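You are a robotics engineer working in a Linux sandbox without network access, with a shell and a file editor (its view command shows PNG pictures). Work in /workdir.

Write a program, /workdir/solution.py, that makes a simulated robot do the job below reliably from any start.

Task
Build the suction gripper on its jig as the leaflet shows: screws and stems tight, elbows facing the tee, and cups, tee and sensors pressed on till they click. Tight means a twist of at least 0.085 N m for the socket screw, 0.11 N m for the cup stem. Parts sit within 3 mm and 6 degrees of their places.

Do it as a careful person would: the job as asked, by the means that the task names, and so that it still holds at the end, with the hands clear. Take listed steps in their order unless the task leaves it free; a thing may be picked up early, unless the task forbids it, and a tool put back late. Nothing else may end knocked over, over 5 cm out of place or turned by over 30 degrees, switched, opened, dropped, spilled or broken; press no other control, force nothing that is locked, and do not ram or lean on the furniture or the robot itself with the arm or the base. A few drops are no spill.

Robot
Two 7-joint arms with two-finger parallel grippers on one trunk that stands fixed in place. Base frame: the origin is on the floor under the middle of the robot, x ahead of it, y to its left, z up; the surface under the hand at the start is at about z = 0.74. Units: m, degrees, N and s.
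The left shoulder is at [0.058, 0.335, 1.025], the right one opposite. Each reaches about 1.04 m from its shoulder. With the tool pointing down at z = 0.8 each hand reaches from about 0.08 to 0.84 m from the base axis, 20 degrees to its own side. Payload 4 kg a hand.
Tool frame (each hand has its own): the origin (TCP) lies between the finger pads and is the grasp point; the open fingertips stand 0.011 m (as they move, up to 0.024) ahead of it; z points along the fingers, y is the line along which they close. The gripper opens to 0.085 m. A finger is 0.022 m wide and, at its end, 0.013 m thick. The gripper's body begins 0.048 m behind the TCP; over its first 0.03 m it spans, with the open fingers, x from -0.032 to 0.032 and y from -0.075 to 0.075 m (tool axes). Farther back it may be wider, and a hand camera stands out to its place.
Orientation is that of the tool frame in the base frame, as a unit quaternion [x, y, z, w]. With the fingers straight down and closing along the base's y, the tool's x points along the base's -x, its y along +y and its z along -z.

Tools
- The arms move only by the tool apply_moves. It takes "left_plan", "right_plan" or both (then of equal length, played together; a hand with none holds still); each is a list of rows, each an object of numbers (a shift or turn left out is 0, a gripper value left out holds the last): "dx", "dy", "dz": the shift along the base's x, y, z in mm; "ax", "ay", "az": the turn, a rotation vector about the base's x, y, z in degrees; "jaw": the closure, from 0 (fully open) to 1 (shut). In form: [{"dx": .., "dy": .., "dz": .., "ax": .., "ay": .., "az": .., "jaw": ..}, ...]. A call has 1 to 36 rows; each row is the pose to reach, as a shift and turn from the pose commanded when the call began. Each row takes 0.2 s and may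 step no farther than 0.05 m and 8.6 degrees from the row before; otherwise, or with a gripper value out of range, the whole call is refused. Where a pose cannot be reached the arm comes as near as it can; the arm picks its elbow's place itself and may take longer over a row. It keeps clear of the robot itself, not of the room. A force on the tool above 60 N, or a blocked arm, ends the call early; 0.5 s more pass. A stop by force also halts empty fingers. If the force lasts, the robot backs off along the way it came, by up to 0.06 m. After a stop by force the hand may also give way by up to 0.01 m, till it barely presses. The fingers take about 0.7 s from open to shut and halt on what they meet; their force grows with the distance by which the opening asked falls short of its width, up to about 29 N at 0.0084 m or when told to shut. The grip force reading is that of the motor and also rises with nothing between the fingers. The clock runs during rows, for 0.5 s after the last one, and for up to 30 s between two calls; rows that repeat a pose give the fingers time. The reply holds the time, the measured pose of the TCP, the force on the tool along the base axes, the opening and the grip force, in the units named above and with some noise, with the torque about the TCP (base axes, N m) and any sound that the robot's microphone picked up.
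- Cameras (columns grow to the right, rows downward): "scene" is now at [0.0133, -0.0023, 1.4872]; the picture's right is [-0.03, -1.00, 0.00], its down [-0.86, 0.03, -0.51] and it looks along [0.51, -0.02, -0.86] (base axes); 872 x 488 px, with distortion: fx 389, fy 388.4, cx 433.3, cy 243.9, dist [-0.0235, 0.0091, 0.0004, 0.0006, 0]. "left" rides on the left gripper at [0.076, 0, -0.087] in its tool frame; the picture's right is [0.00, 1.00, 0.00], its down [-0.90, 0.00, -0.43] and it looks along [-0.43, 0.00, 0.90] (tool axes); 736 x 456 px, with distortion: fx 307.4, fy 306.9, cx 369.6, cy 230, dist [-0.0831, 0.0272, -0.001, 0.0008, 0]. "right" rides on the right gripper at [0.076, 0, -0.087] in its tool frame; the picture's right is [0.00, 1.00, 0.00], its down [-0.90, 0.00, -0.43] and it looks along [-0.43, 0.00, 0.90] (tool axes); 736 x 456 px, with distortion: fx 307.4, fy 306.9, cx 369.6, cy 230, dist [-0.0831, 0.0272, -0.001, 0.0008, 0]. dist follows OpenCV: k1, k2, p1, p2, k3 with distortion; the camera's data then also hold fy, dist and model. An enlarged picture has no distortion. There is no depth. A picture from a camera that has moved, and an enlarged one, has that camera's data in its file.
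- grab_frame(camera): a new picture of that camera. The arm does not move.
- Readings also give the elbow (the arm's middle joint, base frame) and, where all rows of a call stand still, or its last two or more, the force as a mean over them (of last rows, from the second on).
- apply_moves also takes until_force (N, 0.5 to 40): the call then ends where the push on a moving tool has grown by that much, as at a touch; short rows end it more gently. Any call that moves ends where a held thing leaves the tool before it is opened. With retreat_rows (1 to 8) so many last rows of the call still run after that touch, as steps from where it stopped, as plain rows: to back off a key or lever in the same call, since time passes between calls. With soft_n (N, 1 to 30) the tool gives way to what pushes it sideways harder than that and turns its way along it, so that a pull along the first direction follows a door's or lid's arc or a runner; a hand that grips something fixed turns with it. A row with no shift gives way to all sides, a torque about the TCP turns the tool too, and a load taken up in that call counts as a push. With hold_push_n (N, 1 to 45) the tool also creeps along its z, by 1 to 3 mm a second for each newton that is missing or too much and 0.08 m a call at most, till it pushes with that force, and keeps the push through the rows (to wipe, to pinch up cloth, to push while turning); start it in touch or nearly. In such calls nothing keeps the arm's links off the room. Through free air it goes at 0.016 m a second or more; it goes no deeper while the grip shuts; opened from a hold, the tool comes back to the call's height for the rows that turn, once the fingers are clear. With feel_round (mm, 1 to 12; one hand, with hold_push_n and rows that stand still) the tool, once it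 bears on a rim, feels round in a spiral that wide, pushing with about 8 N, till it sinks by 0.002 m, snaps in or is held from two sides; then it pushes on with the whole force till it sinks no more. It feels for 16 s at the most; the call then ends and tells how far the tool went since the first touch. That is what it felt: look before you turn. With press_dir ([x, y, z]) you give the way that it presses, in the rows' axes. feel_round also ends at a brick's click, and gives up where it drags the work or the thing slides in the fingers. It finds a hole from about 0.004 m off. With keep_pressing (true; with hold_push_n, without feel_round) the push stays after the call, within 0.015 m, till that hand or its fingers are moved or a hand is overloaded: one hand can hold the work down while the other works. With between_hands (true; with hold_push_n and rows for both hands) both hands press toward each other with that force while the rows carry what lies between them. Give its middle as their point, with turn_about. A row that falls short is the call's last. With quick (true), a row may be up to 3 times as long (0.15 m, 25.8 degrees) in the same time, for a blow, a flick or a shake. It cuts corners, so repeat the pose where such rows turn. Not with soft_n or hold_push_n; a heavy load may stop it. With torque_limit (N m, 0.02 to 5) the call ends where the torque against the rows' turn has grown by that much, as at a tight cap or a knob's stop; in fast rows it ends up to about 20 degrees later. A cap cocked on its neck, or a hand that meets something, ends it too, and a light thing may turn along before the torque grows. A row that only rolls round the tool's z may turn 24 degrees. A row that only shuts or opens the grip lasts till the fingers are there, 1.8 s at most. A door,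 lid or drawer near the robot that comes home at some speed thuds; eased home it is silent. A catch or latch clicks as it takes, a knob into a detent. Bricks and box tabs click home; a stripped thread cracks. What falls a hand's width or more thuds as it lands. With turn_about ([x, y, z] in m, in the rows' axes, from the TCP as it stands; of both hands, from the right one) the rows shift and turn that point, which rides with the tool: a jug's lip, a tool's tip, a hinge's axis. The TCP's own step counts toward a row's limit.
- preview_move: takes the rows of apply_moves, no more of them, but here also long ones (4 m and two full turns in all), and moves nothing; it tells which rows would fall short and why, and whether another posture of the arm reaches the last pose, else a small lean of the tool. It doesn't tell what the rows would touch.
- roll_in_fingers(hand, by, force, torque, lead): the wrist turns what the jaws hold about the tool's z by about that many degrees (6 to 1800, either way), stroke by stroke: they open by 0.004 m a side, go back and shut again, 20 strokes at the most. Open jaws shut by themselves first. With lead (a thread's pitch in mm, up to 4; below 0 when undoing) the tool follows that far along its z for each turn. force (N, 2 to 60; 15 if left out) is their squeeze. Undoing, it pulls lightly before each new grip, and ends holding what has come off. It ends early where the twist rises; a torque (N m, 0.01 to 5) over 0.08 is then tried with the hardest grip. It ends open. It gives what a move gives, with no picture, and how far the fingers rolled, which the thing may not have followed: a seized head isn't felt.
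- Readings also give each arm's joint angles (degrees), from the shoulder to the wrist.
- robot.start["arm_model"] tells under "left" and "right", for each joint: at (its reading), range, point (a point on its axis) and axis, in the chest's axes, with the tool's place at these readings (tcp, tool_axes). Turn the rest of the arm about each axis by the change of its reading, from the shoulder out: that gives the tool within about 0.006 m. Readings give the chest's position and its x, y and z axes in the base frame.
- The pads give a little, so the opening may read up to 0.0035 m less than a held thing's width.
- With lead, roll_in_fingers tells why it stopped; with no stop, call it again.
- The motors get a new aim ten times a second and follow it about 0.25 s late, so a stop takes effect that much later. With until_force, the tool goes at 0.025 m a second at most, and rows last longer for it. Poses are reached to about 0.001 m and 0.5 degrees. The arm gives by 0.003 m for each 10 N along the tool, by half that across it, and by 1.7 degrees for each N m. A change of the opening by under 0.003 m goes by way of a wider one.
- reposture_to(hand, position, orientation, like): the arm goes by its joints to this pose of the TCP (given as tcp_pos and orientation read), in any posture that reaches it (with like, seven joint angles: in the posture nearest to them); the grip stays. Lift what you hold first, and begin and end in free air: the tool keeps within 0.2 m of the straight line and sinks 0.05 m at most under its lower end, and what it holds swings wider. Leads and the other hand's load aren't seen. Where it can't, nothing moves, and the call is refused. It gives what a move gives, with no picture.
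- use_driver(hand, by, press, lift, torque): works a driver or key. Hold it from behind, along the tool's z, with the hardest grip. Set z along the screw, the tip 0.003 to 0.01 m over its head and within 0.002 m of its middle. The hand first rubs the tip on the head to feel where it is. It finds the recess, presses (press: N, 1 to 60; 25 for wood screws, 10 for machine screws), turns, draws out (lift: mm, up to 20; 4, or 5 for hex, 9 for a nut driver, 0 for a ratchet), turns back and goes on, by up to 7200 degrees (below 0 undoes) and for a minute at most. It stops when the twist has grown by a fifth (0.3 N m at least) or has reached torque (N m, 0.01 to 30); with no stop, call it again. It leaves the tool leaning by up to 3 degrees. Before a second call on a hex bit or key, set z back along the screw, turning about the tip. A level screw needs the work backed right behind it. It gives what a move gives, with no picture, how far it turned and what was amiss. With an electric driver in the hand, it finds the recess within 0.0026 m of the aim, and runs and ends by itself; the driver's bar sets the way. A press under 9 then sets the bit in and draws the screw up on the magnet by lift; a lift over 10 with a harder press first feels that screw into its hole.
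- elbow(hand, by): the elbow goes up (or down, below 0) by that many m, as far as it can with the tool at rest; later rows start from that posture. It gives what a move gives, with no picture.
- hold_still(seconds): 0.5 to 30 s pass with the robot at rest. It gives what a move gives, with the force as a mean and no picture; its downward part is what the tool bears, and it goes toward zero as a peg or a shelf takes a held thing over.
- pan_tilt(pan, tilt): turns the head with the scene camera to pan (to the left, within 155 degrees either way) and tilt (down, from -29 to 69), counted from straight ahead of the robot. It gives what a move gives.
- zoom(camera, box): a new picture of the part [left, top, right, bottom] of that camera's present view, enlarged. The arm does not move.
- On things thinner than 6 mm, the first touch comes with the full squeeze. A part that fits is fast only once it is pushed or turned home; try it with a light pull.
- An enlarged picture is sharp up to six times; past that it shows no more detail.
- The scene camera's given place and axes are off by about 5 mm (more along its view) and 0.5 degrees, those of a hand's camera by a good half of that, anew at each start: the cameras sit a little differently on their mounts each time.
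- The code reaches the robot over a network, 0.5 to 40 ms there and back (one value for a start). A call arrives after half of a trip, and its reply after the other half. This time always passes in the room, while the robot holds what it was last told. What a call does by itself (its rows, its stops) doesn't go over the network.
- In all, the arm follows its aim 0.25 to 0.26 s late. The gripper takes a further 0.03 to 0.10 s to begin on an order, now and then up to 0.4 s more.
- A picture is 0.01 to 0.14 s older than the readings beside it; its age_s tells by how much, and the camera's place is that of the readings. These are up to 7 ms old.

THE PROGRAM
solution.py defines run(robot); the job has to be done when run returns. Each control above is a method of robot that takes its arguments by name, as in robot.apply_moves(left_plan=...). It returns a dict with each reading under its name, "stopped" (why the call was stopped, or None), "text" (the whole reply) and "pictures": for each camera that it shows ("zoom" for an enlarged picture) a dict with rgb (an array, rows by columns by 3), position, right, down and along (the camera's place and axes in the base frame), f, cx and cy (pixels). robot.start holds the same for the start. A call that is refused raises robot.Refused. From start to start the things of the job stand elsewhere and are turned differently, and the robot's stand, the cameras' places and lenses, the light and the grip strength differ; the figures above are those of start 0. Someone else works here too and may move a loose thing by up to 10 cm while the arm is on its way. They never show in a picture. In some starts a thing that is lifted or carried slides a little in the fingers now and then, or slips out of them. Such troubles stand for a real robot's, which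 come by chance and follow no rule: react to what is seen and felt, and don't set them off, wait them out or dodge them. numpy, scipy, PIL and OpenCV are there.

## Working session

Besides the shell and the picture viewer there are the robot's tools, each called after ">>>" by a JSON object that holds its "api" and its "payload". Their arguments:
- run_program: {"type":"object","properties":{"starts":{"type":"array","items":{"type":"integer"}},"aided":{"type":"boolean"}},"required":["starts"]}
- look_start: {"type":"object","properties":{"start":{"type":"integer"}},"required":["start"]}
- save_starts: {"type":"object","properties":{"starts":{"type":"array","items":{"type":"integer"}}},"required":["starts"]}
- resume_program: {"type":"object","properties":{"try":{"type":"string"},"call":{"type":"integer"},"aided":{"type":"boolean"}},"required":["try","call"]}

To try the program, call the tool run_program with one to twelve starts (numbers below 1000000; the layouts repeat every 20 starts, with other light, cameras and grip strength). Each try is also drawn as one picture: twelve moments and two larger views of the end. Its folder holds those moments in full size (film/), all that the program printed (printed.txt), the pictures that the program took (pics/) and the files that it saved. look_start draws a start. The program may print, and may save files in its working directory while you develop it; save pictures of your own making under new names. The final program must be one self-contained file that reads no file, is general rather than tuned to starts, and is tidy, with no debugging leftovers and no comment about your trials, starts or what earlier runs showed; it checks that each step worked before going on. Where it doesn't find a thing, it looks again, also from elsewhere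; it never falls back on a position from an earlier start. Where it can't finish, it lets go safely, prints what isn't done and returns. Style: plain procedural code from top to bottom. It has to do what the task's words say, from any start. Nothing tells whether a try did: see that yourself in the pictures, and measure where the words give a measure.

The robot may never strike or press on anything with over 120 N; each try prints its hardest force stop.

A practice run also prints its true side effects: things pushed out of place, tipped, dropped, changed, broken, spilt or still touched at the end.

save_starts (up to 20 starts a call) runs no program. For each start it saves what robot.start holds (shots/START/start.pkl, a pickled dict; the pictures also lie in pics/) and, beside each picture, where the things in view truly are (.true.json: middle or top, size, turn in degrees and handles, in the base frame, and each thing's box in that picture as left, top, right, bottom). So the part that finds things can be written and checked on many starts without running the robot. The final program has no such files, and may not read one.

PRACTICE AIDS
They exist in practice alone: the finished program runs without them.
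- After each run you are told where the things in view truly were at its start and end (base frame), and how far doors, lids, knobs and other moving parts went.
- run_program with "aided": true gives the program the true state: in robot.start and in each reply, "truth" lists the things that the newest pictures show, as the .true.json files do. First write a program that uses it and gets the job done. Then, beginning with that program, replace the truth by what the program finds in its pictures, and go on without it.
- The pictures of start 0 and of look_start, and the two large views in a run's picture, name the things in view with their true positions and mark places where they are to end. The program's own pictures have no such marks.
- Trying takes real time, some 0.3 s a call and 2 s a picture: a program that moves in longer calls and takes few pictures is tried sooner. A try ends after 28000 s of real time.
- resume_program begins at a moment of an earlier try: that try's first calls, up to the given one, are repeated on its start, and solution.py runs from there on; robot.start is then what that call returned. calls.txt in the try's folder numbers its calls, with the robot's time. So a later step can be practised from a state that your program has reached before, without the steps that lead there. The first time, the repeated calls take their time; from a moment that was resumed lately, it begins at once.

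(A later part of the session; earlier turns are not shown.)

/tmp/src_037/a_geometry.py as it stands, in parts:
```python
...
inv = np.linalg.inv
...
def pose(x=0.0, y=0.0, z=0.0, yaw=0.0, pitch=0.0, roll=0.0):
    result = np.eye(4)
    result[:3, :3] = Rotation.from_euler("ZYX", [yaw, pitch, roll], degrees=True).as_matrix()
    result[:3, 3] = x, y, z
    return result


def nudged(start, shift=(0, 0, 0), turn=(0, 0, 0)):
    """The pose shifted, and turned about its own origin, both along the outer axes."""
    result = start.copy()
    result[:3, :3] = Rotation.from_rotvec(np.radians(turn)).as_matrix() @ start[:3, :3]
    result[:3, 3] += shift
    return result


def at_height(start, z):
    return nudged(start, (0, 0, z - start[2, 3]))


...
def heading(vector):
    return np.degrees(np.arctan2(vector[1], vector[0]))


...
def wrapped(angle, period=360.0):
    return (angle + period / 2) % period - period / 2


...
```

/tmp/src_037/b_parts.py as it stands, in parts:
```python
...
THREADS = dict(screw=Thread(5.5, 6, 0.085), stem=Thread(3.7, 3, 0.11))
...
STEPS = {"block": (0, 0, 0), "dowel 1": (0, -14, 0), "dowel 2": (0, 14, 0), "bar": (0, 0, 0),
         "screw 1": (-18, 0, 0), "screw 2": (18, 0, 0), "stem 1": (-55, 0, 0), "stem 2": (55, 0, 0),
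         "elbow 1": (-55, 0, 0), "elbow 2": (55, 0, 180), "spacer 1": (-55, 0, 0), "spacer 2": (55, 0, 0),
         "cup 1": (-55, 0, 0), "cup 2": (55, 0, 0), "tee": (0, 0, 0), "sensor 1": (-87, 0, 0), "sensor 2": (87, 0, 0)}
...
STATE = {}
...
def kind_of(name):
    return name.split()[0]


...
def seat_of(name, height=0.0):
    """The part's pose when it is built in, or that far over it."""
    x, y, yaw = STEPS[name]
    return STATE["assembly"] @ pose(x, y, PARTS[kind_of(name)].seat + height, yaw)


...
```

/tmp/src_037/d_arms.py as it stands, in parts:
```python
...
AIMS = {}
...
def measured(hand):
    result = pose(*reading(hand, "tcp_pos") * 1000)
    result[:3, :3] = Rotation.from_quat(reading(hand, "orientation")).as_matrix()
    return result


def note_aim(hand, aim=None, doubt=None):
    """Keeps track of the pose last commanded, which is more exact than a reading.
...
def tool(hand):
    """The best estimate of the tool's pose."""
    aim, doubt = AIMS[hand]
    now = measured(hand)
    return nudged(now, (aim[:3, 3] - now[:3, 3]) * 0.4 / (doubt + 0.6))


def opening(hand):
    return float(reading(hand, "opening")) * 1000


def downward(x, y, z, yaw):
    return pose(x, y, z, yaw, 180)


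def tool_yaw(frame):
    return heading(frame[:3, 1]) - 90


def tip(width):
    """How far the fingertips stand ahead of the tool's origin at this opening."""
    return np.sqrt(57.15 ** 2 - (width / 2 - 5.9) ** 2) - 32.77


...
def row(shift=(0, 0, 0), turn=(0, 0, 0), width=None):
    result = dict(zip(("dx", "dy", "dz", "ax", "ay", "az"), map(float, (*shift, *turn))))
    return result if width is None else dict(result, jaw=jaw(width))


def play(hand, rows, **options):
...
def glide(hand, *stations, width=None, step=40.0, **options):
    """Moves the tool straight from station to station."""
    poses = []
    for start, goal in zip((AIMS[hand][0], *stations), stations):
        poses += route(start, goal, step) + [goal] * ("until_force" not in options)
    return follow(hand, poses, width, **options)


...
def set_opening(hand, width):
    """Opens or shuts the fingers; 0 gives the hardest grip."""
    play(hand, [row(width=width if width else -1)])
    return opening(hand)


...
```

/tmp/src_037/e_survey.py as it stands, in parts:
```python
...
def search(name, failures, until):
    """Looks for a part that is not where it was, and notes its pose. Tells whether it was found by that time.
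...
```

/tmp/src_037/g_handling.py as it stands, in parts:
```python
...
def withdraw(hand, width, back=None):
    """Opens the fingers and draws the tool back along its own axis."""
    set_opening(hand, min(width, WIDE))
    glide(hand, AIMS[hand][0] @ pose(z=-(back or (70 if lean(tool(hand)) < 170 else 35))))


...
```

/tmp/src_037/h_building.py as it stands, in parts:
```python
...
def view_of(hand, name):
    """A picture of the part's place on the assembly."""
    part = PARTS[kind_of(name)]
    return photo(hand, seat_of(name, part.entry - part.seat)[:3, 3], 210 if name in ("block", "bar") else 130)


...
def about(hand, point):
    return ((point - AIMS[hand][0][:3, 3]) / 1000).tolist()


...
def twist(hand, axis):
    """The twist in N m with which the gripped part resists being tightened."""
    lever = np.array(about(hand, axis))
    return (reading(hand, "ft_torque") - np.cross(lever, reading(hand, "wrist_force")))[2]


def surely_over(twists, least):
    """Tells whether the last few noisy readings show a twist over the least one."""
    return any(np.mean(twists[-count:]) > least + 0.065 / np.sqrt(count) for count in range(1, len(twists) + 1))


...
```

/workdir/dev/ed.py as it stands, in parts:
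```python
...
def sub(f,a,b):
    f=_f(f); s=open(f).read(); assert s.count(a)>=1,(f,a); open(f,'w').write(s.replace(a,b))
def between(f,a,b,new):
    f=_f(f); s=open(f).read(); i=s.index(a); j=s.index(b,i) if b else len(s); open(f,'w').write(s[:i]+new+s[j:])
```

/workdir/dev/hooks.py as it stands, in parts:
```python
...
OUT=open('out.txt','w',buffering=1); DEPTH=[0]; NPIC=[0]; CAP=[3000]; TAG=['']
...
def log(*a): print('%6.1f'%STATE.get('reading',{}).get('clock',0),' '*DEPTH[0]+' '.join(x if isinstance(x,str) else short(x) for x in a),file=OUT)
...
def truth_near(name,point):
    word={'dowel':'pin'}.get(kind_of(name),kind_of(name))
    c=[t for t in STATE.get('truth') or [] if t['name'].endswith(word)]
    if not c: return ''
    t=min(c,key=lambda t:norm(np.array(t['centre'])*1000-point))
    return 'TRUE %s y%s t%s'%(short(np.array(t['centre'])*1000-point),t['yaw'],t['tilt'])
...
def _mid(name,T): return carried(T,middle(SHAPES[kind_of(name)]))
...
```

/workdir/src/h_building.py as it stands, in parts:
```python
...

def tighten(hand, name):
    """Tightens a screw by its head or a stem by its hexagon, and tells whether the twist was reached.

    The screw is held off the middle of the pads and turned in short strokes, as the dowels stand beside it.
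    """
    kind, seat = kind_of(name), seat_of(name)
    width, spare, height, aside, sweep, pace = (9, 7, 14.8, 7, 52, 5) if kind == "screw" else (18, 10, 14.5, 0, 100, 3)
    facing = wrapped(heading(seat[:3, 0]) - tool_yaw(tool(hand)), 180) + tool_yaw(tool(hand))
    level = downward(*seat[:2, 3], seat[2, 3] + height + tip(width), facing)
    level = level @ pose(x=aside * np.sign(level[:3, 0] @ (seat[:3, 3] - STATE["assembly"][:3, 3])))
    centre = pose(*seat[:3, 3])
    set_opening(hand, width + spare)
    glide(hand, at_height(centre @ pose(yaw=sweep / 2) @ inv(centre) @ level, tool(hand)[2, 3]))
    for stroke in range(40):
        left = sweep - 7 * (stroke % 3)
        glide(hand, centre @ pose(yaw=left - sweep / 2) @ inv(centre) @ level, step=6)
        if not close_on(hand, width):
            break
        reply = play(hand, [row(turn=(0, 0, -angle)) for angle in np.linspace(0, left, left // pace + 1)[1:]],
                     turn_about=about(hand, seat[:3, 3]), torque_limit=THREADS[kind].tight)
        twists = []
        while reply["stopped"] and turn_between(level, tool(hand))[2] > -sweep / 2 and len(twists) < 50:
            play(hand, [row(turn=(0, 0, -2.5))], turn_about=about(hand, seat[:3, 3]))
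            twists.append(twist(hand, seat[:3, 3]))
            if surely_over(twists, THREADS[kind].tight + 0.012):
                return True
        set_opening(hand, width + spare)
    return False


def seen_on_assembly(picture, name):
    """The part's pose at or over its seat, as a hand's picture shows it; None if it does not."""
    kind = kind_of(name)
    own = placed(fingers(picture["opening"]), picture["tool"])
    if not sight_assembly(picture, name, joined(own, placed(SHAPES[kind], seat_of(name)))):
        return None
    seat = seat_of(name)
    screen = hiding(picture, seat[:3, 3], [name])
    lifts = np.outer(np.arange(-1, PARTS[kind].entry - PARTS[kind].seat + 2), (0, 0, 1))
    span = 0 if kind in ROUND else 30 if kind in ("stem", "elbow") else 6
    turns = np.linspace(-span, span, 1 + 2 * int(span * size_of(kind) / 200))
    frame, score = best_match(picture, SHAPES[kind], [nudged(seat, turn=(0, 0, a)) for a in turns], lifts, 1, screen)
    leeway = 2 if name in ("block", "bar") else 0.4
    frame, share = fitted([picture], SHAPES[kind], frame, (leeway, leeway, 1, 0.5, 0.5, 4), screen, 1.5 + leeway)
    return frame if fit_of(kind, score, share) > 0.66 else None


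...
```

```bash
cd /workdir; cat > dev/t43.py <<'EOF'
import re,sys,glob
for run in sys.argv[1:]:
  for f in sorted(glob.glob('runs/%s_start*/out.txt'%run)):
    cur=None
    for l in open(f):
        m=re.match(r'\s*([\d.]+)\s+> tighten #(\d+) (\w+) (\w+ \d)',l)
        if m: cur=dict(t=float(m[1]),c=int(m[2]),name=m[4],st=[]); continue
        if cur is None:
            m=re.search(r'< (rundown|ended|again) (\w+ \d).*TRUE (.*)',l)
            if m and 'screw' in m[2]: print('      ',m[1],m[3])
            continue
        m=re.search(r'! #(\d+) \w+ \(([-\d.]+) ([-\d.]+) ([-\d.]+) y([-\d.]+).*F \[(.*)\] op ([\d.]+) stopped in row (\d+)',l)
        if m: cur['st'].append(dict(c=int(m[1]),z=float(m[4]),F=m[6],op=m[7],row=m[8],tw=[])); continue
        m=re.search(r'twist ([-\d.]+) yaw',l)
        if m and cur['st']: cur['st'][-1]['tw'].append(int(round(float(m[1])*100)))
        m=re.match(r'\s*([\d.]+)\s+< tighten = (\w+)',l)
        if m:
            if 'screw' in cur['name']:
                print(f.split('/')[1],cur['name'],m[2],'%.0fs'%(float(m[1])-cur['t']))
                c=cur['c']+2
                for s in cur['st']:
                    free=(s['c']-c-3)//4; c=s['c']+len(s['tw'])+1
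                    print('         free',free,'row',s['row'],'z',s['z'],'F',s['F'],'op',s['op'],s['tw'])
            cur=None
EOF
python3 dev/t43.py 038 | cut -c1-170
```

```text
       rundown [-1.1, -0.5, 0.0] y-135.0 t0
038_start103 screw 1 True 15s
         free 0 row 6 z 855.4 F -1.2, -0.5, 0.3 op 9.40 [1, 6, 8, 10, 12, 16, 15]
       ended [-1.1, -0.5, 0.0] y-176.0 t0
038_start103 screw 1 True 42s
         free 3 row 5 z 856.6 F -0.2, -0.7, 1.0 op 10.20 [3, 2, 5, 6, 11, 5, 9, 7, 5, 1, 2, -4, -7, -3]
         free 0 row 3 z 855.8 F -0.4, -0.6, -0.4 op 9.00 [13, 21]
       again [-1.1, -0.5, 0.0] y17.0 t0
038_start103 screw 1 True 8s
         free 0 row 3 z 855.9 F 1.7, -1.4, -0.3 op 8.30 [0, 17]
       again [-1.1, -0.5, 0.0] y17.0 t0
038_start103 screw 1 True 8s
         free 0 row 3 z 854.3 F 0.4, -0.7, -0.6 op 8.30 [7, 13, 17]
       again [-1.1, -0.5, 0.0] y15.0 t0
       rundown [0.2, -0.2, 0.0] y-1.0 t0
038_start103 screw 2 True 8s
         free 0 row 7 z 854.5 F -1.4, 0.3, 0.8 op 8.40 [3, 20]
       ended [1.2, -0.2, 0.0] y-3.0 t0
038_start103 screw 2 True 10s
         free 0 row 7 z 855.8 F 0.7, 0.6, 0.6 op 8.80 [0, 13, 21]
       again [0.2, -0.2, 0.0] y-3.0 t0
038_start103 screw 2 True 14s
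         free 0 row 3 z 855.9 F -2.3, 0.8, 1.6 op 9.80 [-1, 6, -1, 2, -1, -6, -4, -1, 2, 10, 17]
       again [1.2, -0.2, 0.0] y-4.0 t0
038_start103 screw 2 True 16s
         free 0 row 2 z 854.7 F -1.7, 1.5, 0.5 op 9.80 [-1, 6, 8, 4, -2, 0, -3, -4, -1, 8, 9, 14, 18]
       again [1.2, -0.2, 0.0] y-5.0 t0
       rundown [-0.1, -0.1, 0.0] y69.0 t0
038_start109 screw 1 True 8s
         free 0 row 5 z 855.5 F 1.9, -0.7, -0.2 op 8.70 [1, 16, 20]
       ended [-0.1, -0.1, 0.0] y67.0 t0
038_start109 screw 1 True 9s
         free 0 row 5 z 855.8 F 1.1, -0.4, -0.2 op 8.70 [10, 17]
       again [-0.1, -0.1, 0.0] y66.0 t0
038_start109 screw 1 True 8s
         free 0 row 6 z 854.7 F 1.5, -0.7, -0.3 op 8.50 [4, 20]
       again [-0.1, -0.1, 0.0] y65.0 t0
038_start109 screw 1 True 8s
         free 0 row 6 z 855.9 F 1.0, -1.6, 0.5 op 8.90 [1, 17]
       again [-0.1, -0.1, 0.0] y65.0 t0
       rundown [-0.2, -0.7, 0.0] y-73.0 t0
038_start109 screw 2 True 19s
         free 0 row 2 z 855.2 F -2.7, 0.9, 1.2 op 10.00 [-1, 13, 13, 5, 9, 9, 5, 6, 2, -3, -1, -4, 2, 3, 9, 12, 18]
       ended [0.8, -0.7, 0.0] y-76.0 t0
038_start109 screw 2 True 20s
         free 0 row 2 z 855.6 F -1.0, 1.6, 0.1 op 9.50 [-1, 16, 10, 5, 8, 10, 10, 1, 4, 1, -4, -5, -4, 1, 3, 16, 12, 18]
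       again [-0.2, -0.7, 0.0] y-77.0 t0
038_start109 screw 2 True 20s
         free 0 row 2 z 853.2 F -2.3, 1.1, -0.4 op 9.60 [-3, 12, 13, 9, 12, 11, 5, 5, 0, 2, 2, -1, -4, -4, -1, 2, 11, 12, 17]
       again [0.8, -0.7, 0.0] y-79.0 t0
038_start109 screw 2 True 8s
         free 0 row 2 z 854.5 F -1.1, -0.2, 0.5 op 9.70 [15, 20]
       again [0.8, -0.7, 0.0] y-80.0 t0
       rundown [0.8, 0.2, 0.0] y52.0 t0
038_start117 screw 1 True 18s
         free 0 row 2 z 854.9 F 3.2, 0.1, 0.0 op 9.80 [-1, 5, 7, 4, 0, 3, 1, 2, -4, -2, 2, 5, 6, 12, 14, 12, 20]
       ended [0.8, 0.2, 0.0] y48.0 t0
038_start117 screw 1 True 18s
         free 0 row 2 z 855.9 F 2.8, 0.5, 1.1 op 10.30 [0, 4, 7, 5, 6, 2, -2, 2, 0, -3, -1, -1, 2, 7, 10, 18]
       again [0.8, 0.2, 0.0] y48.0 t0
038_start117 screw 1 True 18s
         free 0 row 2 z 855.4 F 3.3, 1.3, 1.0 op 10.10 [-2, 8, 7, 3, 2, 0, 1, 1, -1, -5, 0, -1, 5, 10, 10, 16, 20]
       again [0.8, 0.2, 0.0] y46.0 t0
038_start117 screw 1 True 19s
         free 0 row 2 z 854.8 F 1.2, 1.1, -0.1 op 10.20 [5, 13, 11, 7, 1, 0, 3, 0, -1, -3, -3, -1, -2, -2, 9, 14, 16]
       again [0.8, 0.2, 0.0] y46.0 t0
       rundown [-0.0, -0.1, 0.0] y84.0 t0
038_start121 screw 1 True 8s
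         free 0 row 3 z 855.5 F 1.0, -0.5, -0.4 op 8.70 [9, 15, 12, 16]
       ended [-0.0, -0.1, 0.0] y79.0 t0
038_start121 screw 1 True 8s
         free 0 row 3 z 854.7 F 0.8, 1.2, 1.2 op 8.70 [12, 13, 23]
       again [-0.0, -0.1, 0.0] y77.0 t0
038_start121 screw 1 True 7s
         free 0 row 4 z 855.5 F 1.1, -0.3, 0.9 op 9.00 [5, 16]
       again [-0.0, -0.1, 0.0] y76.0 t0
038_start121 screw 1 True 7s
         free 0 row 4 z 855.8 F 0.2, -0.2, 1.3 op 8.70 [13, 17]
       again [-0.0, -0.1, 0.0] y75.0 t0
       rundown [-0.3, -0.0, 1.0] y-142.0 t0
038_start121 screw 2 True 90s
         free 10 row 5 z 854.3 F -1.5, 1.0, 0.8 op 9.50 [12, 9, 14, 8, 11, 8, 12, 8, 14, 6, 3]
         free 0 row 3 z 855.6 F -1.3, -0.5, -0.3 op 9.00 [14, 12, 11, 14, 7, 12, 9, 13, 12, 12, 17]
       ended [0.7, -0.0, 0.0] y62.0 t0
038_start121 screw 2 True 9s
         free 0 row 7 z 854.5 F -1.8, 0.1, 1.5 op 8.40 [14, 16]
       again [0.7, -0.0, 0.0] y61.0 t0
038_start121 screw 2 True 8s
         free 0 row 7 z 856.5 F -2.3, 1.2, 0.3 op 8.60 [14, 15]
       again [0.7, -0.0, 0.0] y60.0 t0
038_start121 screw 2 True 8s
         free 0 row 7 z 856.3 F -1.3, -1.1, -0.1 op 8.60 [15, 14]
       again [0.7, -0.0, 0.0] y60.0 t0
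       rundown [-0.3, -0.0, 0.0] y35.0 t0
038_start123 screw 1 True 6s
         free 0 row 3 z 855.2 F 0.1, -0.5, -0.1 op 8.90 [20]
       ended [-0.3, -0.0, 0.0] y23.0 t0
038_start123 screw 1 True 7s
         free 0 row 3 z 856.7 F 0.8, 0.2, 0.4 op 8.70 [8, 16]
       again [-0.3, -0.0, 0.0] y21.0 t0
038_start123 screw 1 True 7s
         free 0 row 3 z 854.2 F 1.4, 0.9, 0.1 op 8.90 [5, 19]
       again [-0.3, -0.0, 0.0] y20.0 t0
038_start123 screw 1 True 8s
         free 0 row 3 z 855.6 F 0.8, 1.4, 0.8 op 8.80 [9, 15, 18]
       again [-0.3, -0.0, 0.0] y18.0 t0
       rundown [-1.3, 0.3, 0.0] y-106.0 t0
038_start123 screw 2 True 11s
         free 0 row 5 z 855.2 F -1.8, -0.7, -0.3 op 8.70 [-1, 14, 16]
       ended [-0.3, 0.3, 0.0] y-112.0 t0
038_start123 screw 2 True 9s
         free 0 row 5 z 856.9 F -0.6, 0.1, 0.2 op 8.70 [9, 16, 17]
       again [-0.3, 0.3, 0.0] y-114.0 t0
038_start123 screw 2 True 8s
         free 0 row 6 z 856.8 F -0.8, 0.3, 0.0 op 9.10 [10, 18]
       again [-0.3, 0.3, 0.0] y-114.0 t0
038_start123 screw 2 True 9s
         free 0 row 6 z 855.4 F -1.1, 0.3, -0.4 op 8.80 [9, 12, 17]
       again [-0.3, 0.3, 0.0] y-115.0 t0
       rundown [-0.5, 0.3, 0.0] y-23.0 t0
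038_start13 screw 1 True 6s
         free 0 row 2 z 855.1 F 0.7, -0.7, 0.6 op 8.70 [24]
       ended [-0.5, 0.3, 0.0] y-30.0 t0
038_start13 screw 1 True 6s
         free 0 row 2 z 856.7 F 0.3, 0.0, -0.6 op 8.70 [18]
       again [-0.5, 0.3, 0.0] y-31.0 t0
038_start13 screw 1 True 8s
         free 0 row 2 z 855.0 F 1.2, -0.6, 1.3 op 8.60 [12, 16, 19]
       again [-0.5, 0.3, 0.0] y-33.0 t0
038_start13 screw 1 True 6s
         free 0 row 2 z 855.7 F 1.4, -0.3, 0.4 op 8.90 [17]
       again [-0.5, 0.3, 0.0] y-33.0 t0
       rundown [0.4, -0.2, 0.0] y-98.0 t0
038_start13 screw 2 True 38s
         free 4 row 4 z 855.3 F -0.1, 0.3, 1.2 op 8.50 [10, 4, 3, 3, 7, 9, 9, 16, 12, 16]
       ended [1.4, -0.2, 0.0] y46.0 t0
038_start13 screw 2 True 20s
         free 0 row 2 z 855.5 F 0.7, 2.1, 0.8 op 10.00 [4, 5, 8, 6, 3, 5, -1, 1, -3, -2, -2, 0, 5, 5, 11, 11, 17]
       again [1.4, -0.2, 0.0] y45.0 t0
038_start13 screw 2 True 19s
         free 0 row 2 z 855.3 F -0.6, 0.8, -0.8 op 9.80 [0, 6, 9, 5, 8, 7, 1, -2, 1, -2, 0, -7, -6, -2, 6, 6, 12, 18]
       again [1.4, -0.2, 0.0] y44.0 t0
038_start13 screw 2 True 19s
         free 0 row 2 z 855.0 F -0.9, -0.1, 0.1 op 9.50 [2, 14, 9, 8, 11, 7, 7, 4, 1, 1, -8, -5, -1, 1, 3, 7, 12, 18]
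       again [1.4, -0.2, 0.0] y43.0 t0
       rundown [-0.7, 0.4, 0.0] y-23.0 t0
038_start16 screw 1 True 62s
         free 0 row 2 z 855.3 F -0.7, 0.9, 0.0 op 9.00 [8, 11, 8, 9, 13, 8, 8, 10, 9, 3, 4, 3, 3, 3, 0, -4, -4, -5, -5, -7, 2]
         free 0 row 3 z 855.6 F 0.9, -0.2, 1.3 op 9.40 [13, 10, 12, 7, 5, 10, 7, 3, 5, 3, 5, -1, -5, -4, -3, -1, 4]
         free 0 row 3 z 854.2 F 1.5, 0.0, -0.2 op 9.80 [-6, 9, 10, 2, 7, 1, 4, -1, -3, -6, -5, -3, -10, 4]
         free 0 row 2 z 853.5 F -0.7, -0.7, -0.1 op 8.60 [14, 14, 15]
       ended [-0.7, 0.4, 0.0] y-32.0 t0
038_start16 screw 1 True 8s
         free 0 row 2 z 856.5 F -0.2, -1.3, -0.1 op 8.50 [14, 14, 13]
       again [-0.7, 0.4, 0.0] y-33.0 t0
038_start16 screw 1 True 7s
         free 0 row 2 z 856.6 F 1.1, -0.2, 1.6 op 8.60 [18]
       again [-0.7, 0.4, 0.0] y-33.0 t0
038_start16 screw 1 True 8s
         free 0 row 2 z 855.8 F -0.8, -1.5, 0.3 op 8.70 [9, 15, 17]
       again [-0.7, 0.4, 0.0] y-34.0 t0
       rundown [-0.5, -1.2, 0.0] y4.0 t0
038_start16 screw 2 True 9s
         free 0 row 6 z 856.3 F -0.5, 1.0, 0.3 op 8.80 [10, 9, 15, 18]
       ended [0.5, -1.2, 0.0] y-1.0 t0
038_start16 screw 2 True 9s
         free 0 row 7 z 855.2 F -0.8, 0.4, 0.2 op 9.00 [7, 12, 17]
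       again [0.5, -1.2, 0.0] y-3.0 t0
038_start16 screw 2 True 10s
         free 0 row 7 z 856.4 F -1.0, -1.1, 0.0 op 9.00 [10, 15, 19]
       again [0.5, -1.2, 0.0] y-5.0 t0
038_start16 screw 2 True 9s
         free 0 row 8 z 856.4 F -1.3, 0.5, 0.8 op 8.80 [13, 17]
       again [0.5, -1.2, 0.0] y-5.0 t0
       rundown [0.7, 1.1, 1.0] y-45.0 t0
038_start18 screw 1 True 60s
         free 4 row 8 z 854.9 F 1.6, 0.1, 0.9 op 9.00 [13, 11, 13, 13, 11]
         free 0 row 2 z 855.9 F 2.5, -0.4, -0.1 op 10.00 [1, 7, 6, 4, 5, 3, -3, 2, -2, -3, 0, 4, 6, 5, 12]
         free 0 row 2 z 856.3 F 0.8, 0.0, -0.7 op 9.00 [15, 15]
       ended [-0.3, 1.1, 0.0] y92.0 t0
038_start18 screw 1 True 8s
         free 0 row 2 z 856.2 F 0.9, 0.0, 0.5 op 9.00 [15, 12, 14]
       again [-0.3, 1.1, 0.0] y91.0 t0
038_start18 screw 1 True 7s
         free 0 row 2 z 854.6 F 0.5, -0.2, 0.8 op 8.70 [16, 16]
       again [-0.3, 1.1, 0.0] y90.0 t0
038_start18 screw 1 True 6s
         free 0 row 2 z 854.9 F -0.7, -0.3, 0.5 op 8.70 [18]
       again [-0.3, 1.1, 0.0] y89.0 t0
       rundown [-0.1, 0.4, 0.0] y-99.0 t0
038_start18 screw 2 True 52s
         free 1 row 9 z 854.4 F -1.0, 1.4, 0.4 op 9.60 [0, 8, 7]
         free 2 row 4 z 856.1 F -0.2, -0.2, 0.2 op 9.10 [8, 8, 14, 11, 11, 11, 9, 13, 11, 9, 9, 6]
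         free 0 row 4 z 854.9 F -2.5, 0.8, 1.3 op 8.60 [5, 14, 16]
       ended [-0.1, 0.4, 0.0] y60.0 t0
038_start18 screw 2 True 9s
         free 0 row 7 z 855.3 F -0.7, 0.3, 1.0 op 8.80 [5, 15, 15]
       again [-0.1, 0.4, 0.0] y58.0 t0
038_start18 screw 2 True 10s
         free 0 row 7 z 855.3 F -0.9, 1.0, 0.5 op 8.90 [8, 15, 18]
       again [-0.1, 0.4, 0.0] y57.0 t0
038_start18 screw 2 True 13s
         free 0 row 8 z 854.9 F -0.8, 0.7, 1.0 op 9.00 [6, 11, 13, 14, 12, 12, 16]
       again [-0.1, 0.4, 0.0] y55.0 t0
       rundown [-0.8, -0.1, 0.0] y-97.0 t0
038_start35 screw 1 True 45s
         free 1 row 8 z 854.5 F -1.0, -0.9, 0.7 op 9.40 [15, 11, 7, 15, 10]
         free 1 row 9 z 853.6 F 0.8, -0.9, 0.3 op 9.80 [2, 10, 5, 6, 7, 7]
         free 0 row 3 z 854.7 F 1.1, -0.3, 0.0 op 9.20 [11, 12, 15, 12, 16]
       ended [-0.8, -0.1, 0.0] y78.0 t0
038_start35 screw 1 True 9s
         free 0 row 3 z 856.7 F 0.1, -1.0, 0.7 op 8.60 [0, 13, 15, 13]
       again [-0.8, -0.1, 0.0] y75.0 t0
038_start35 screw 1 True 9s
         free 0 row 4 z 853.9 F -0.3, -0.5, 0.5 op 8.20 [3, 12, 16]
       again [-0.8, -0.1, 0.0] y74.0 t0
038_start35 screw 1 True 8s
         free 0 row 4 z 855.3 F 0.1, 0.0, 0.5 op 8.70 [2, 18]
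       again [-0.8, -0.1, 0.0] y74.0 t0
       rundown [-1.1, -0.2, 0.0] y-97.0 t0
038_start35 screw 2 True 39s
         free 3 row 10 z 853.5 F -1.3, -1.7, 0.5 op 9.70 [10]
         free 0 row 4 z 855.9 F -2.8, -0.1, 1.0 op 8.50 [5, 11, 14, 13, 9, 16]
       ended [-0.1, -0.2, 0.0] y53.0 t0
038_start35 screw 2 True 10s
         free 0 row 8 z 855.9 F -1.9, -1.0, 0.1 op 8.90 [10, 14, 17]
       again [-0.1, -0.2, 0.0] y50.0 t0
038_start35 screw 2 True 18s
         free 0 row 2 z 856.0 F -3.1, -0.6, -0.1 op 10.00 [0, 10, 6, 1, 2, 3, -4, 1, -1, -7, -6, 4, 5, 16, 19]
       again [-0.1, -0.2, 0.0] y49.0 t0
038_start35 screw 2 True 18s
         free 0 row 2 z 855.2 F -2.6, -0.5, -0.2 op 10.10 [-1, 4, 8, 5, 5, 4, 0, -1, -3, -3, -4, 1, 6, 13, 16]
       again [-0.1, -0.2, 0.0] y48.0 t0
       rundown [-1.6, 0.3, 0.0] y-86.0 t0
038_start49 screw 1 True 50s
         free 4 row 5 z 853.5 F -0.7, 0.5, -0.4 op 9.70 [2, 8, 5, 7, 6, 8, 10, 10, 5, 9, 8]
         free 0 row 2 z 856.0 F -0.9, -0.6, -0.2 op 8.30 [7, 12, 11, 16]
       ended [-1.6, 0.3, 0.0] y64.0 t0
038_start49 screw 1 True 9s
         free 0 row 6 z 856.0 F -0.9, -0.2, -0.5 op 8.90 [1, 16]
       again [-1.6, 0.3, 0.0] y63.0 t0
038_start49 screw 1 True 10s
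         free 0 row 6 z 855.6 F -1.0, -0.2, 0.4 op 8.40 [7, 6, 14, 18]
       again [-1.6, 0.3, 0.0] y62.0 t0
038_start49 screw 1 True 10s
         free 0 row 6 z 855.4 F -0.3, -1.0, 0.1 op 8.50 [8, 9, 13, 20]
       again [-1.6, 0.3, 0.0] y60.0 t0
       rundown [0.1, -1.0, 0.0] y-87.0 t0
038_start49 screw 2 True 41s
         free 3 row 8 z 854.3 F 0.3, -0.9, 1.0 op 9.60 [5, 6, 0, 5, 3, 3, -1]
         free 0 row 2 z 856.2 F 1.4, 1.1, 1.1 op 8.40 [8, 10, 13, 10, 14, 16]
       ended [1.1, -1.0, 0.0] y64.0 t0
038_start49 screw 2 True 8s
         free 0 row 6 z 855.9 F 0.1, 1.7, 1.0 op 8.80 [5, 16]
       again [1.1, -1.0, 0.0] y62.0 t0
038_start49 screw 2 True 9s
         free 0 row 6 z 855.4 F -1.8, 0.7, 1.6 op 8.90 [0, 14, 16]
       again [1.1, -1.0, 0.0] y59.0 t0
038_start49 screw 2 True 9s
         free 0 row 6 z 854.9 F -0.5, 1.6, -0.1 op 8.80 [16, 19]
       again [1.1, -1.0, 0.0] y59.0 t0
       rundown [0.8, -0.9, 0.0] y-23.0 t0
038_start56 screw 1 True 7s
         free 0 row 2 z 854.4 F 1.7, 0.1, 0.7 op 9.50 [-1, 17]
       ended [-0.2, -0.9, 0.0] y-26.0 t0
038_start56 screw 1 True 6s
         free 0 row 2 z 853.8 F 1.2, -0.5, 0.5 op 9.20 [19]
       again [-0.2, -0.9, 0.0] y-29.0 t0
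038_start56 screw 1 True 6s
         free 0 row 2 z 854.8 F 0.5, 0.6, 0.7 op 9.30 [18]
       again [-0.2, -0.9, 0.0] y-30.0 t0
038_start56 screw 1 True 7s
         free 0 row 2 z 854.8 F 0.7, 0.7, -0.1 op 9.00 [18]
       again [-0.2, -0.9, 0.0] y-30.0 t0
       rundown [-0.0, -0.2, 0.0] y4.0 t0
038_start56 screw 2 True 9s
         free 0 row 6 z 855.6 F -1.2, 1.4, 1.2 op 9.00 [4, 11, 14, 16]
       ended [-0.0, -0.2, 0.0] y0.0 t0
038_start56 screw 2 True 9s
         free 0 row 7 z 857.3 F -1.6, 0.9, 0.8 op 8.90 [6, 17]
       again [-0.0, -0.2, 0.0] y-1.0 t0
038_start56 screw 2 True 10s
         free 0 row 7 z 855.3 F -0.8, -0.2, 1.2 op 9.00 [5, 16, 18]
       again [-0.0, -0.2, 0.0] y-1.0 t0
038_start56 screw 2 True 9s
         free 0 row 7 z 855.8 F -1.0, 0.4, -0.3 op 8.70 [3, 17]
       again [1.0, -0.2, 0.0] y-2.0 t0
       rundown [0.1, -0.3, 0.0] y87.0 t0
038_start71 screw 1 True 10s
         free 0 row 2 z 855.5 F 1.0, -1.3, -0.4 op 8.70 [1, 15, 12, 13, 17]
       ended [-0.9, -0.3, 0.0] y75.0 t0
038_start71 screw 1 True 8s
         free 0 row 4 z 855.0 F 2.2, -0.9, 0.7 op 8.70 [14, 16]
       again [-0.9, -0.3, 0.0] y74.0 t0
038_start71 screw 1 True 7s
         free 0 row 4 z 855.4 F 2.5, -0.4, 0.4 op 8.70 [6, 19]
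       again [-0.9, -0.3, 0.0] y74.0 t0
038_start71 screw 1 True 7s
         free 0 row 4 z 854.9 F 2.1, 0.0, 1.4 op 8.50 [-1, 17]
       again [-0.9, -0.3, 0.0] y73.0 t0
       rundown [1.1, 0.1, 0.0] y61.0 t0
038_start71 screw 2 True 9s
         free 0 row 7 z 856.0 F 1.1, 0.2, 0.1 op 8.20 [2, 12, 21]
       ended [1.1, 0.1, 0.0] y56.0 t0
038_start71 screw 2 True 10s
         free 0 row 8 z 854.9 F 0.5, 1.1, -0.2 op 8.80 [0, 15, 9, 19]
       again [1.1, 0.1, 0.0] y51.0 t0
038_start71 screw 2 True 17s
         free 0 row 2 z 857.7 F -0.3, 0.6, 0.1 op 9.90 [5, 9, 8, 7, 6, 2, -5, -6, 0, 1, 6, 5, 7, 14, 20]
       again [1.1, 0.1, 0.0] y50.0 t0
038_start71 screw 2 True 17s
         free 0 row 3 z 855.5 F -2.7, 1.1, 0.2 op 10.10 [-1, 8, 8, 1, 2, -2, -1, 1, -3, 0, 3, 6, 12, 18]
       again [1.1, 0.1, 0.0] y50.0 t0
```

```bash
cd /workdir; cat > /tmp/st.py <<'EOF'
import sys,re,glob,collections
A=collections.defaultdict(list)
for run in sorted(glob.glob('/workdir/runs/03[01]_start*')+glob.glob('/workdir/runs/02[256]_start*')):
    try: L=open(run+'/out.txt').read().splitlines()
    except: continue
    y0=None
    for l in L:
        if '< measure_load' in l:
            m=re.search(r'TRUE .* y(\S+) t',l); y0=float(m.group(1)) if m else None
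        m=re.search(r'< ended (screw|stem) (\d).*TRUE \[(.*)\] y(\S+) t',l)
        if m and y0 is not None: A[m[1]].append(int((y0-float(m.group(4))+90)%360-90))
for k,v in A.items(): print(k,len(v),sorted(v))
EOF
python3 /tmp/st.py; grep -n "turn_about" src/*.py; grep -n "def nudged" -A10 src/a_geometry.py; sed -n 60,90p src/b_parts.py; cat dev/mk.sh dev/ed.py
```

```text
screw 101 [-32, 71, 72, 76, 135, 197, 197, 198, 198, 200, 200, 202, 202, 202, 202, 202, 202, 203, 203, 203, 203, 203, 203, 203, 203, 203, 204, 204, 204, 204, 204, 204, 205, 205, 205, 205, 205, 206, 206, 206, 206, 206, 206, 206, 206, 206, 207, 207, 207, 207, 207, 207, 207, 207, 207, 207, 207, 207, 208, 208, 208, 208, 208, 208, 208, 208, 208, 208, 208, 209, 209, 209, 209, 209, 209, 209, 209, 209, 209, 210, 210, 210, 210, 210, 210, 210, 211, 211, 211, 211, 211, 212, 212, 213, 214, 214, 215, 215, 222, 232, 233]
stem 93 [-15, -11, -11, -11, -10, -10, -9, -9, -9, -9, -9, -9, -9, -8, -8, -8, -8, -8, -8, -8, -8, -8, -8, -8, -8, -8, -8, -8, -7, -7, -7, -7, -7, -7, -7, -7, -7, -7, -7, -7, -7, -6, -6, -6, -6, -6, -6, -6, -6, -6, -6, -6, -6, -6, -6, -6, -6, -5, -5, -5, -5, -5, -5, -5, -5, -5, -5, -5, -5, -5, -4, -4, -4, -4, -4, -4, -4, -4, -4, -4, -3, -3, -3, -3, -2, -2, -1, -1, -1, 0, 7, 8, 9]
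src/d_arms.py:136:    if reply["stopped"] or {"hold_push_n", "turn_about"} & set(options):
src/h_building.py:75:         hold_push_n=4, turn_about=about(hand, load_pose()[:3, 3]))
src/h_building.py:188:                     turn_about=about(hand, seat[:3, 3]), torque_limit=THREADS[kind].tight)
src/h_building.py:191:            play(hand, [row(turn=(0, 0, -2.5))], turn_about=about(hand, seat[:3, 3]))
28:def nudged(start, shift=(0, 0, 0), turn=(0, 0, 0)):
29-    """The pose shifted, and turned about its own origin, both along the outer axes."""
30-    result = start.copy()
31-    result[:3, :3] = Rotation.from_rotvec(np.radians(turn)).as_matrix() @ start[:3, :3]
32-    result[:3, 3] += shift
33-    return result
34-
35-
36-def at_height(start, z):
37-    return nudged(start, (0, 0, z - start[2, 3]))
38-
ASLANT = (15, 30, 45, 60, 75, 105, 120, 135, 150, 165)
PARTS = dict(
    block=Part(22, 90, 180, 62, 42, 18, [(90, 0), (90, 90), (180, 0)], tilts((20, 45, 70, 110, 135, 160), (0, 90))),
    dowel=Part(14.5, 15, 15, 82, 70, 9, [(90, 0)], tilts(ASLANT[:5])),
    bar=Part(1.3, 180, 180, 94, 82, 10, tilts((4.5, 9)), tilts((14, 21, 28, 35)) + tilts((15, 30, 50, 70, 90), [90])),
    screw=Part(14.5, 15, 15, 90, 76, 5, [(82, 0), (180, 0)], tilts(ASLANT)),
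    stem=Part(28, 15, 15, 90, 82.5, 1.8, [(90, 30), (98, 30)], tilts(ASLANT, [30])),
    elbow=Part(1.5, 90, 360, 133, 102.5, 4, [(90, 90)], tilts((30, 60), (0, 90, 180)) + tilts([90], (45, 70, 135))),
    spacer=Part(1.5, 15, 15, 133, 115.5, 4, [(90, 0)], tilts((22, 45, 68))),
    cup=Part(3, 15, 15, 133, 125.5, 1.8, [(80, 0), (180, 0)], tilts((25, 50, 105, 130, 155))),
    tee=Part(21, 180, 180, 90, 82, 1.8, [(90, 90), (180, 0)], tilts((45, 70, 90, 110, 140), (50, 70, 90, 110, 130))),
    sensor=Part(34, 15, 15, 90, 82, 1.8, [(90, 0), (180, 0)], tilts(ASLANT)))
ROUND = ("dowel", "screw", "spacer", "cup", "sensor")
PINS = ("dowel", "screw", "stem", "tee", "sensor")
CLICKING = ("cup", "tee", "sensor")
FASTENED = ("screw", "stem", *CLICKING)

# length: how far it screws in; strokes: the long turns that run it down; tight: the twist in N m that the job asks for.
Thread = collections.namedtuple("Thread", "length strokes tight")
THREADS = dict(screw=Thread(5.5, 6, 0.085), stem=Thread(3.7, 3, 0.11))

# The leaflet's steps: each part with its seat (x, y, turn) on the assembly.
STEPS = {"block": (0, 0, 0), "dowel 1": (0, -14, 0), "dowel 2": (0, 14, 0), "bar": (0, 0, 0),
         "screw 1": (-18, 0, 0), "screw 2": (18, 0, 0), "stem 1": (-55, 0, 0), "stem 2": (55, 0, 0),
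         "elbow 1": (-55, 0, 0), "elbow 2": (55, 0, 180), "spacer 1": (-55, 0, 0), "spacer 2": (55, 0, 0),
         "cup 1": (-55, 0, 0), "cup 2": (55, 0, 0), "tee": (0, 0, 0), "sensor 1": (-87, 0, 0), "sensor 2": (87, 0, 0)}
LOOSE = ("bar", "block", "cup 1", "cup 2", "elbow 1", "elbow 2", "spacer 1", "spacer 2")
TABLE = 740.0

# The things that a fallen part may come to lie on, with the height of their tops.
SURFACES = dict(jig=16, tray=14, rest=4, block=40, bar=8, elbow=13)
#!/bin/sh
cd /workdir; cat $(ls src/[a-z]_*.py) dev/hooks.py ${1:-dev/main.py} > solution.py; python3 -m py_compile solution.py
import os; os.chdir('/workdir')
def _f(f): return [ 'src/'+x for x in os.listdir('src') if x.startswith(f+'_')][0] if len(f)==1 else f
def sub(f,a,b):
    f=_f(f); s=open(f).read(); assert s.count(a)>=1,(f,a); open(f,'w').write(s.replace(a,b))
def between(f,a,b,new):
    f=_f(f); s=open(f).read(); i=s.index(a); j=s.index(b,i) if b else len(s); open(f,'w').write(s[:i]+new+s[j:])
```

```bash
cd /workdir; python3 - <<'EOF'
exec(open('/workdir/dev/ed.py').read())
sub('d','''    if reply["stopped"] or {"hold_push_n", "turn_about"} & set(options):
        note_aim(hand)
    elif any(last):
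        note_aim(hand, nudged(AIMS[hand][0], last[:3], last[3:]))
''','''    if reply["stopped"] or "hold_push_n" in options:
        note_aim(hand)
    elif any(last):
        pivot = np.array(options.get("turn_about", (0, 0, 0))) * 1000
        swerve = pivot - Rotation.from_rotvec(last[3:], degrees=True).apply(pivot)
        note_aim(hand, nudged(AIMS[hand][0], swerve + last[:3], last[3:]))
''')
between('h','def tighten(hand, name):','def seen_on_assembly','''def twist_reached(hand, axis, least, last_yaw):
    """Turns on in small steps, at most till the tool's yaw is the last one. Tells whether the twist got so high."""
    twists = []
    while wrapped(tool_yaw(tool(hand)) - last_yaw) > 0 and len(twists) < 50:
        play(hand, [row(turn=(0, 0, -2.5))], turn_about=about(hand, axis))
        twists.append(twist(hand, axis))
        if surely_over(twists, least + 0.012):
            return True
    return False


def tighten(hand, name):
    """Tightens a screw by its head or a stem by its hexagon, and tells whether the twist was reached.

    The screw is held off the middle of the pads and turned in short strokes, as the dowels stand beside it.
    A finger that rubs on the bar feels like a twist too, so two grips must reach it with no easy stroke between.
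    """
    kind, seat = kind_of(name), seat_of(name)
    width, spare, height, aside, sweep, pace = (9, 7, 15.7, 7, 52, 5) if kind == "screw" else (18, 10, 14.5, 0, 100, 3)
    facing = wrapped(heading(seat[:3, 0]) - tool_yaw(tool(hand)), 180) + tool_yaw(tool(hand))
    level = downward(*seat[:2, 3], seat[2, 3] + height + tip(width), facing)
    level = level @ pose(x=aside * np.sign(level[:3, 0] @ (seat[:3, 3] - STATE["assembly"][:3, 3])))
    axis, centre, least, proofs = seat[:3, 3], pose(*seat[:3, 3]), THREADS[kind].tight, 0
    set_opening(hand, width + spare)
    glide(hand, at_height(centre @ pose(yaw=sweep / 2) @ inv(centre) @ level, tool(hand)[2, 3]))
    for stroke in range(40):
        left = sweep - 7 * (stroke % 3)
        glide(hand, centre @ pose(yaw=left - sweep / 2, z=0.4 * proofs) @ inv(centre) @ level, step=6)
        if not close_on(hand, width):
            break
        reply = play(hand, [row(turn=(0, 0, -angle)) for angle in np.linspace(0, left, left // pace + 1)[1:]],
                     turn_about=about(hand, axis), torque_limit=least)
        proofs = proofs + twist_reached(hand, axis, least, facing - sweep / 2) if reply["stopped"] else 0
        if proofs == 2:
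            return True
        set_opening(hand, width + spare)
    return False


''')
EOF
grep -n "def wrapped" -A5 src/a_geometry.py; grep -n "^def pose" -A8 src/a_geometry.py; awk 'length>120' src/*.py
cat > dev/main_p39.py <<'EOF'

for _n in list(STEPS)[8:]: del STEPS[_n]
def line_up(name, allowed): pass
THREADS['screw']=THREADS['screw']._replace(strokes=5)
_sh=screw_home
def screw_home(h,n):
    r=_sh(h,n)
    if r and 'screw' in n:
        ok=tighten(h,n); withdraw(h,18,20); view_of(h,n); log('< again',n,ok,truth_near(n,_mid(n,seat_of(n))))
    return r
_rd=run_down
def run_down(h,n):
    _rd(h,n); view_of(h,n); log('< rundown',n,truth_near(n,_mid(n,seat_of(n))))
_co=close_on
def close_on(h,w,*a):
    r=_co(h,w,*a)
    if sys._getframe(1).f_code.co_name=='tighten': log('grip',r,'z',measured(h)[2,3],'aim',AIMS[h][0][2,3],'op',opening(h))
    return r
CAP[0]=760
_run=run
def run(robot):
    try: _run(robot)
    except Exception:
        traceback.print_exc(file=OUT); print("STOPPED BY", repr(sys.exc_info()[1]))
EOF
sed -i 's/list(STEPS)\[8:\]/list(STEPS)[7:]/' dev/main_p39.py; cat src/z_run.py; sh dev/mk.sh dev/main_p39.py
```

```text
64:def wrapped(angle, period=360.0):
65-    return (angle + period / 2) % period - period / 2
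66-
67-
68-# ---------------------------------------------------------------- shapes
69-# A shape is a set of convex bodies: "planes" bound them, "skin" holds points on them
21:def pose(x=0.0, y=0.0, z=0.0, yaw=0.0, pitch=0.0, roll=0.0):
22-    result = np.eye(4)
23-    result[:3, :3] = Rotation.from_euler("ZYX", [yaw, pitch, roll], degrees=True).as_matrix()
24-    result[:3, 3] = x, y, z
25-    return result
26-
27-
28-def nudged(start, shift=(0, 0, 0), turn=(0, 0, 0)):
29-    """The pose shifted, and turned about its own origin, both along the outer axes."""


# ---------------------------------------------------------------- the last touches

def pinch(place, width):
    """Shuts the fingers lightly across a thing, which swings it into line. The place is that of the fingertips."""
    goals = [(hand, place @ pose(yaw=yaw, pitch=180) @ pose(z=-tip(width))) for hand in HANDS for yaw in (0, 180)]
    for hand, goal in sorted(goals, key=lambda pair: -SIDE[pair[0]] * place[1, 3]):
        if posture(hand, goal) is not None and travel(hand, goal @ pose(z=-60), width + 18):
            glide(hand, goal, step=5, until_force=6)
            if arrived(hand, goal):
                set_opening(hand, width - 3)
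            withdraw(hand, width + 18, 60)
            return


def askew(name):
    """By how much a part is turned from its place, or for the bar from the jig; None if it is not seen there."""
    for hand, goal in itertools.islice(viewpoints(seat_of(name, 45)[:3, 3]), 4):
        travel(hand, goal, WIDE)
        frame = seen_on_assembly(view_of(hand, name), name)
        if is_home(name, frame):
            wanted = THINGS["jig"] if name == "bar" else seat_of(name)
            return wrapped(heading(frame[:3, 0]) - heading(wanted[:3, 0]), PARTS[kind_of(name)].period)
    return None


def line_up(name, allowed):
    """Turns the bar square to the jig, which leaves it some play, or an elbow to face the tee."""
    turn = askew(name)
    for _ in range(4):
        if turn is None or abs(turn) < allowed:
            break
        if name == "bar":
            pinch(THINGS["jig"] @ pose(84, 0, PARTS["bar"].seat + 2), 44)
        else:
            pinch(seat_of(name) @ pose(26, 0, 4), 12)
        turn = askew(name)
    if turn is None or abs(turn) > 1.7 * allowed:
        FLAWS.append(f"{name} could not be shown to be in line")


def build():
    if survey() and all(build_in(name) for name in STEPS):
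        for name, allowed in (("elbow 1", 3), ("elbow 2", 3), ("bar", 0.7)):
            line_up(name, allowed)


def run(robot):
    STATE["robot"] = robot
    act("hold_still", seconds=0.5)
    for hand in HANDS:
        note_aim(hand)
    try:
        build()
    except Exception as error:
        FLAWS.append(f"the work was broken off by {error!r}")
    if LOAD and squeezing(LOAD["hand"]) and holding():
        set_down()
    for hand in HANDS:
        park(hand)
    undone = FLAWS + [f"{name} is not built in" for name in STEPS if name not in BUILT]
    print("Not done: " + "; ".join(undone) if undone else "The gripper is built.")
```

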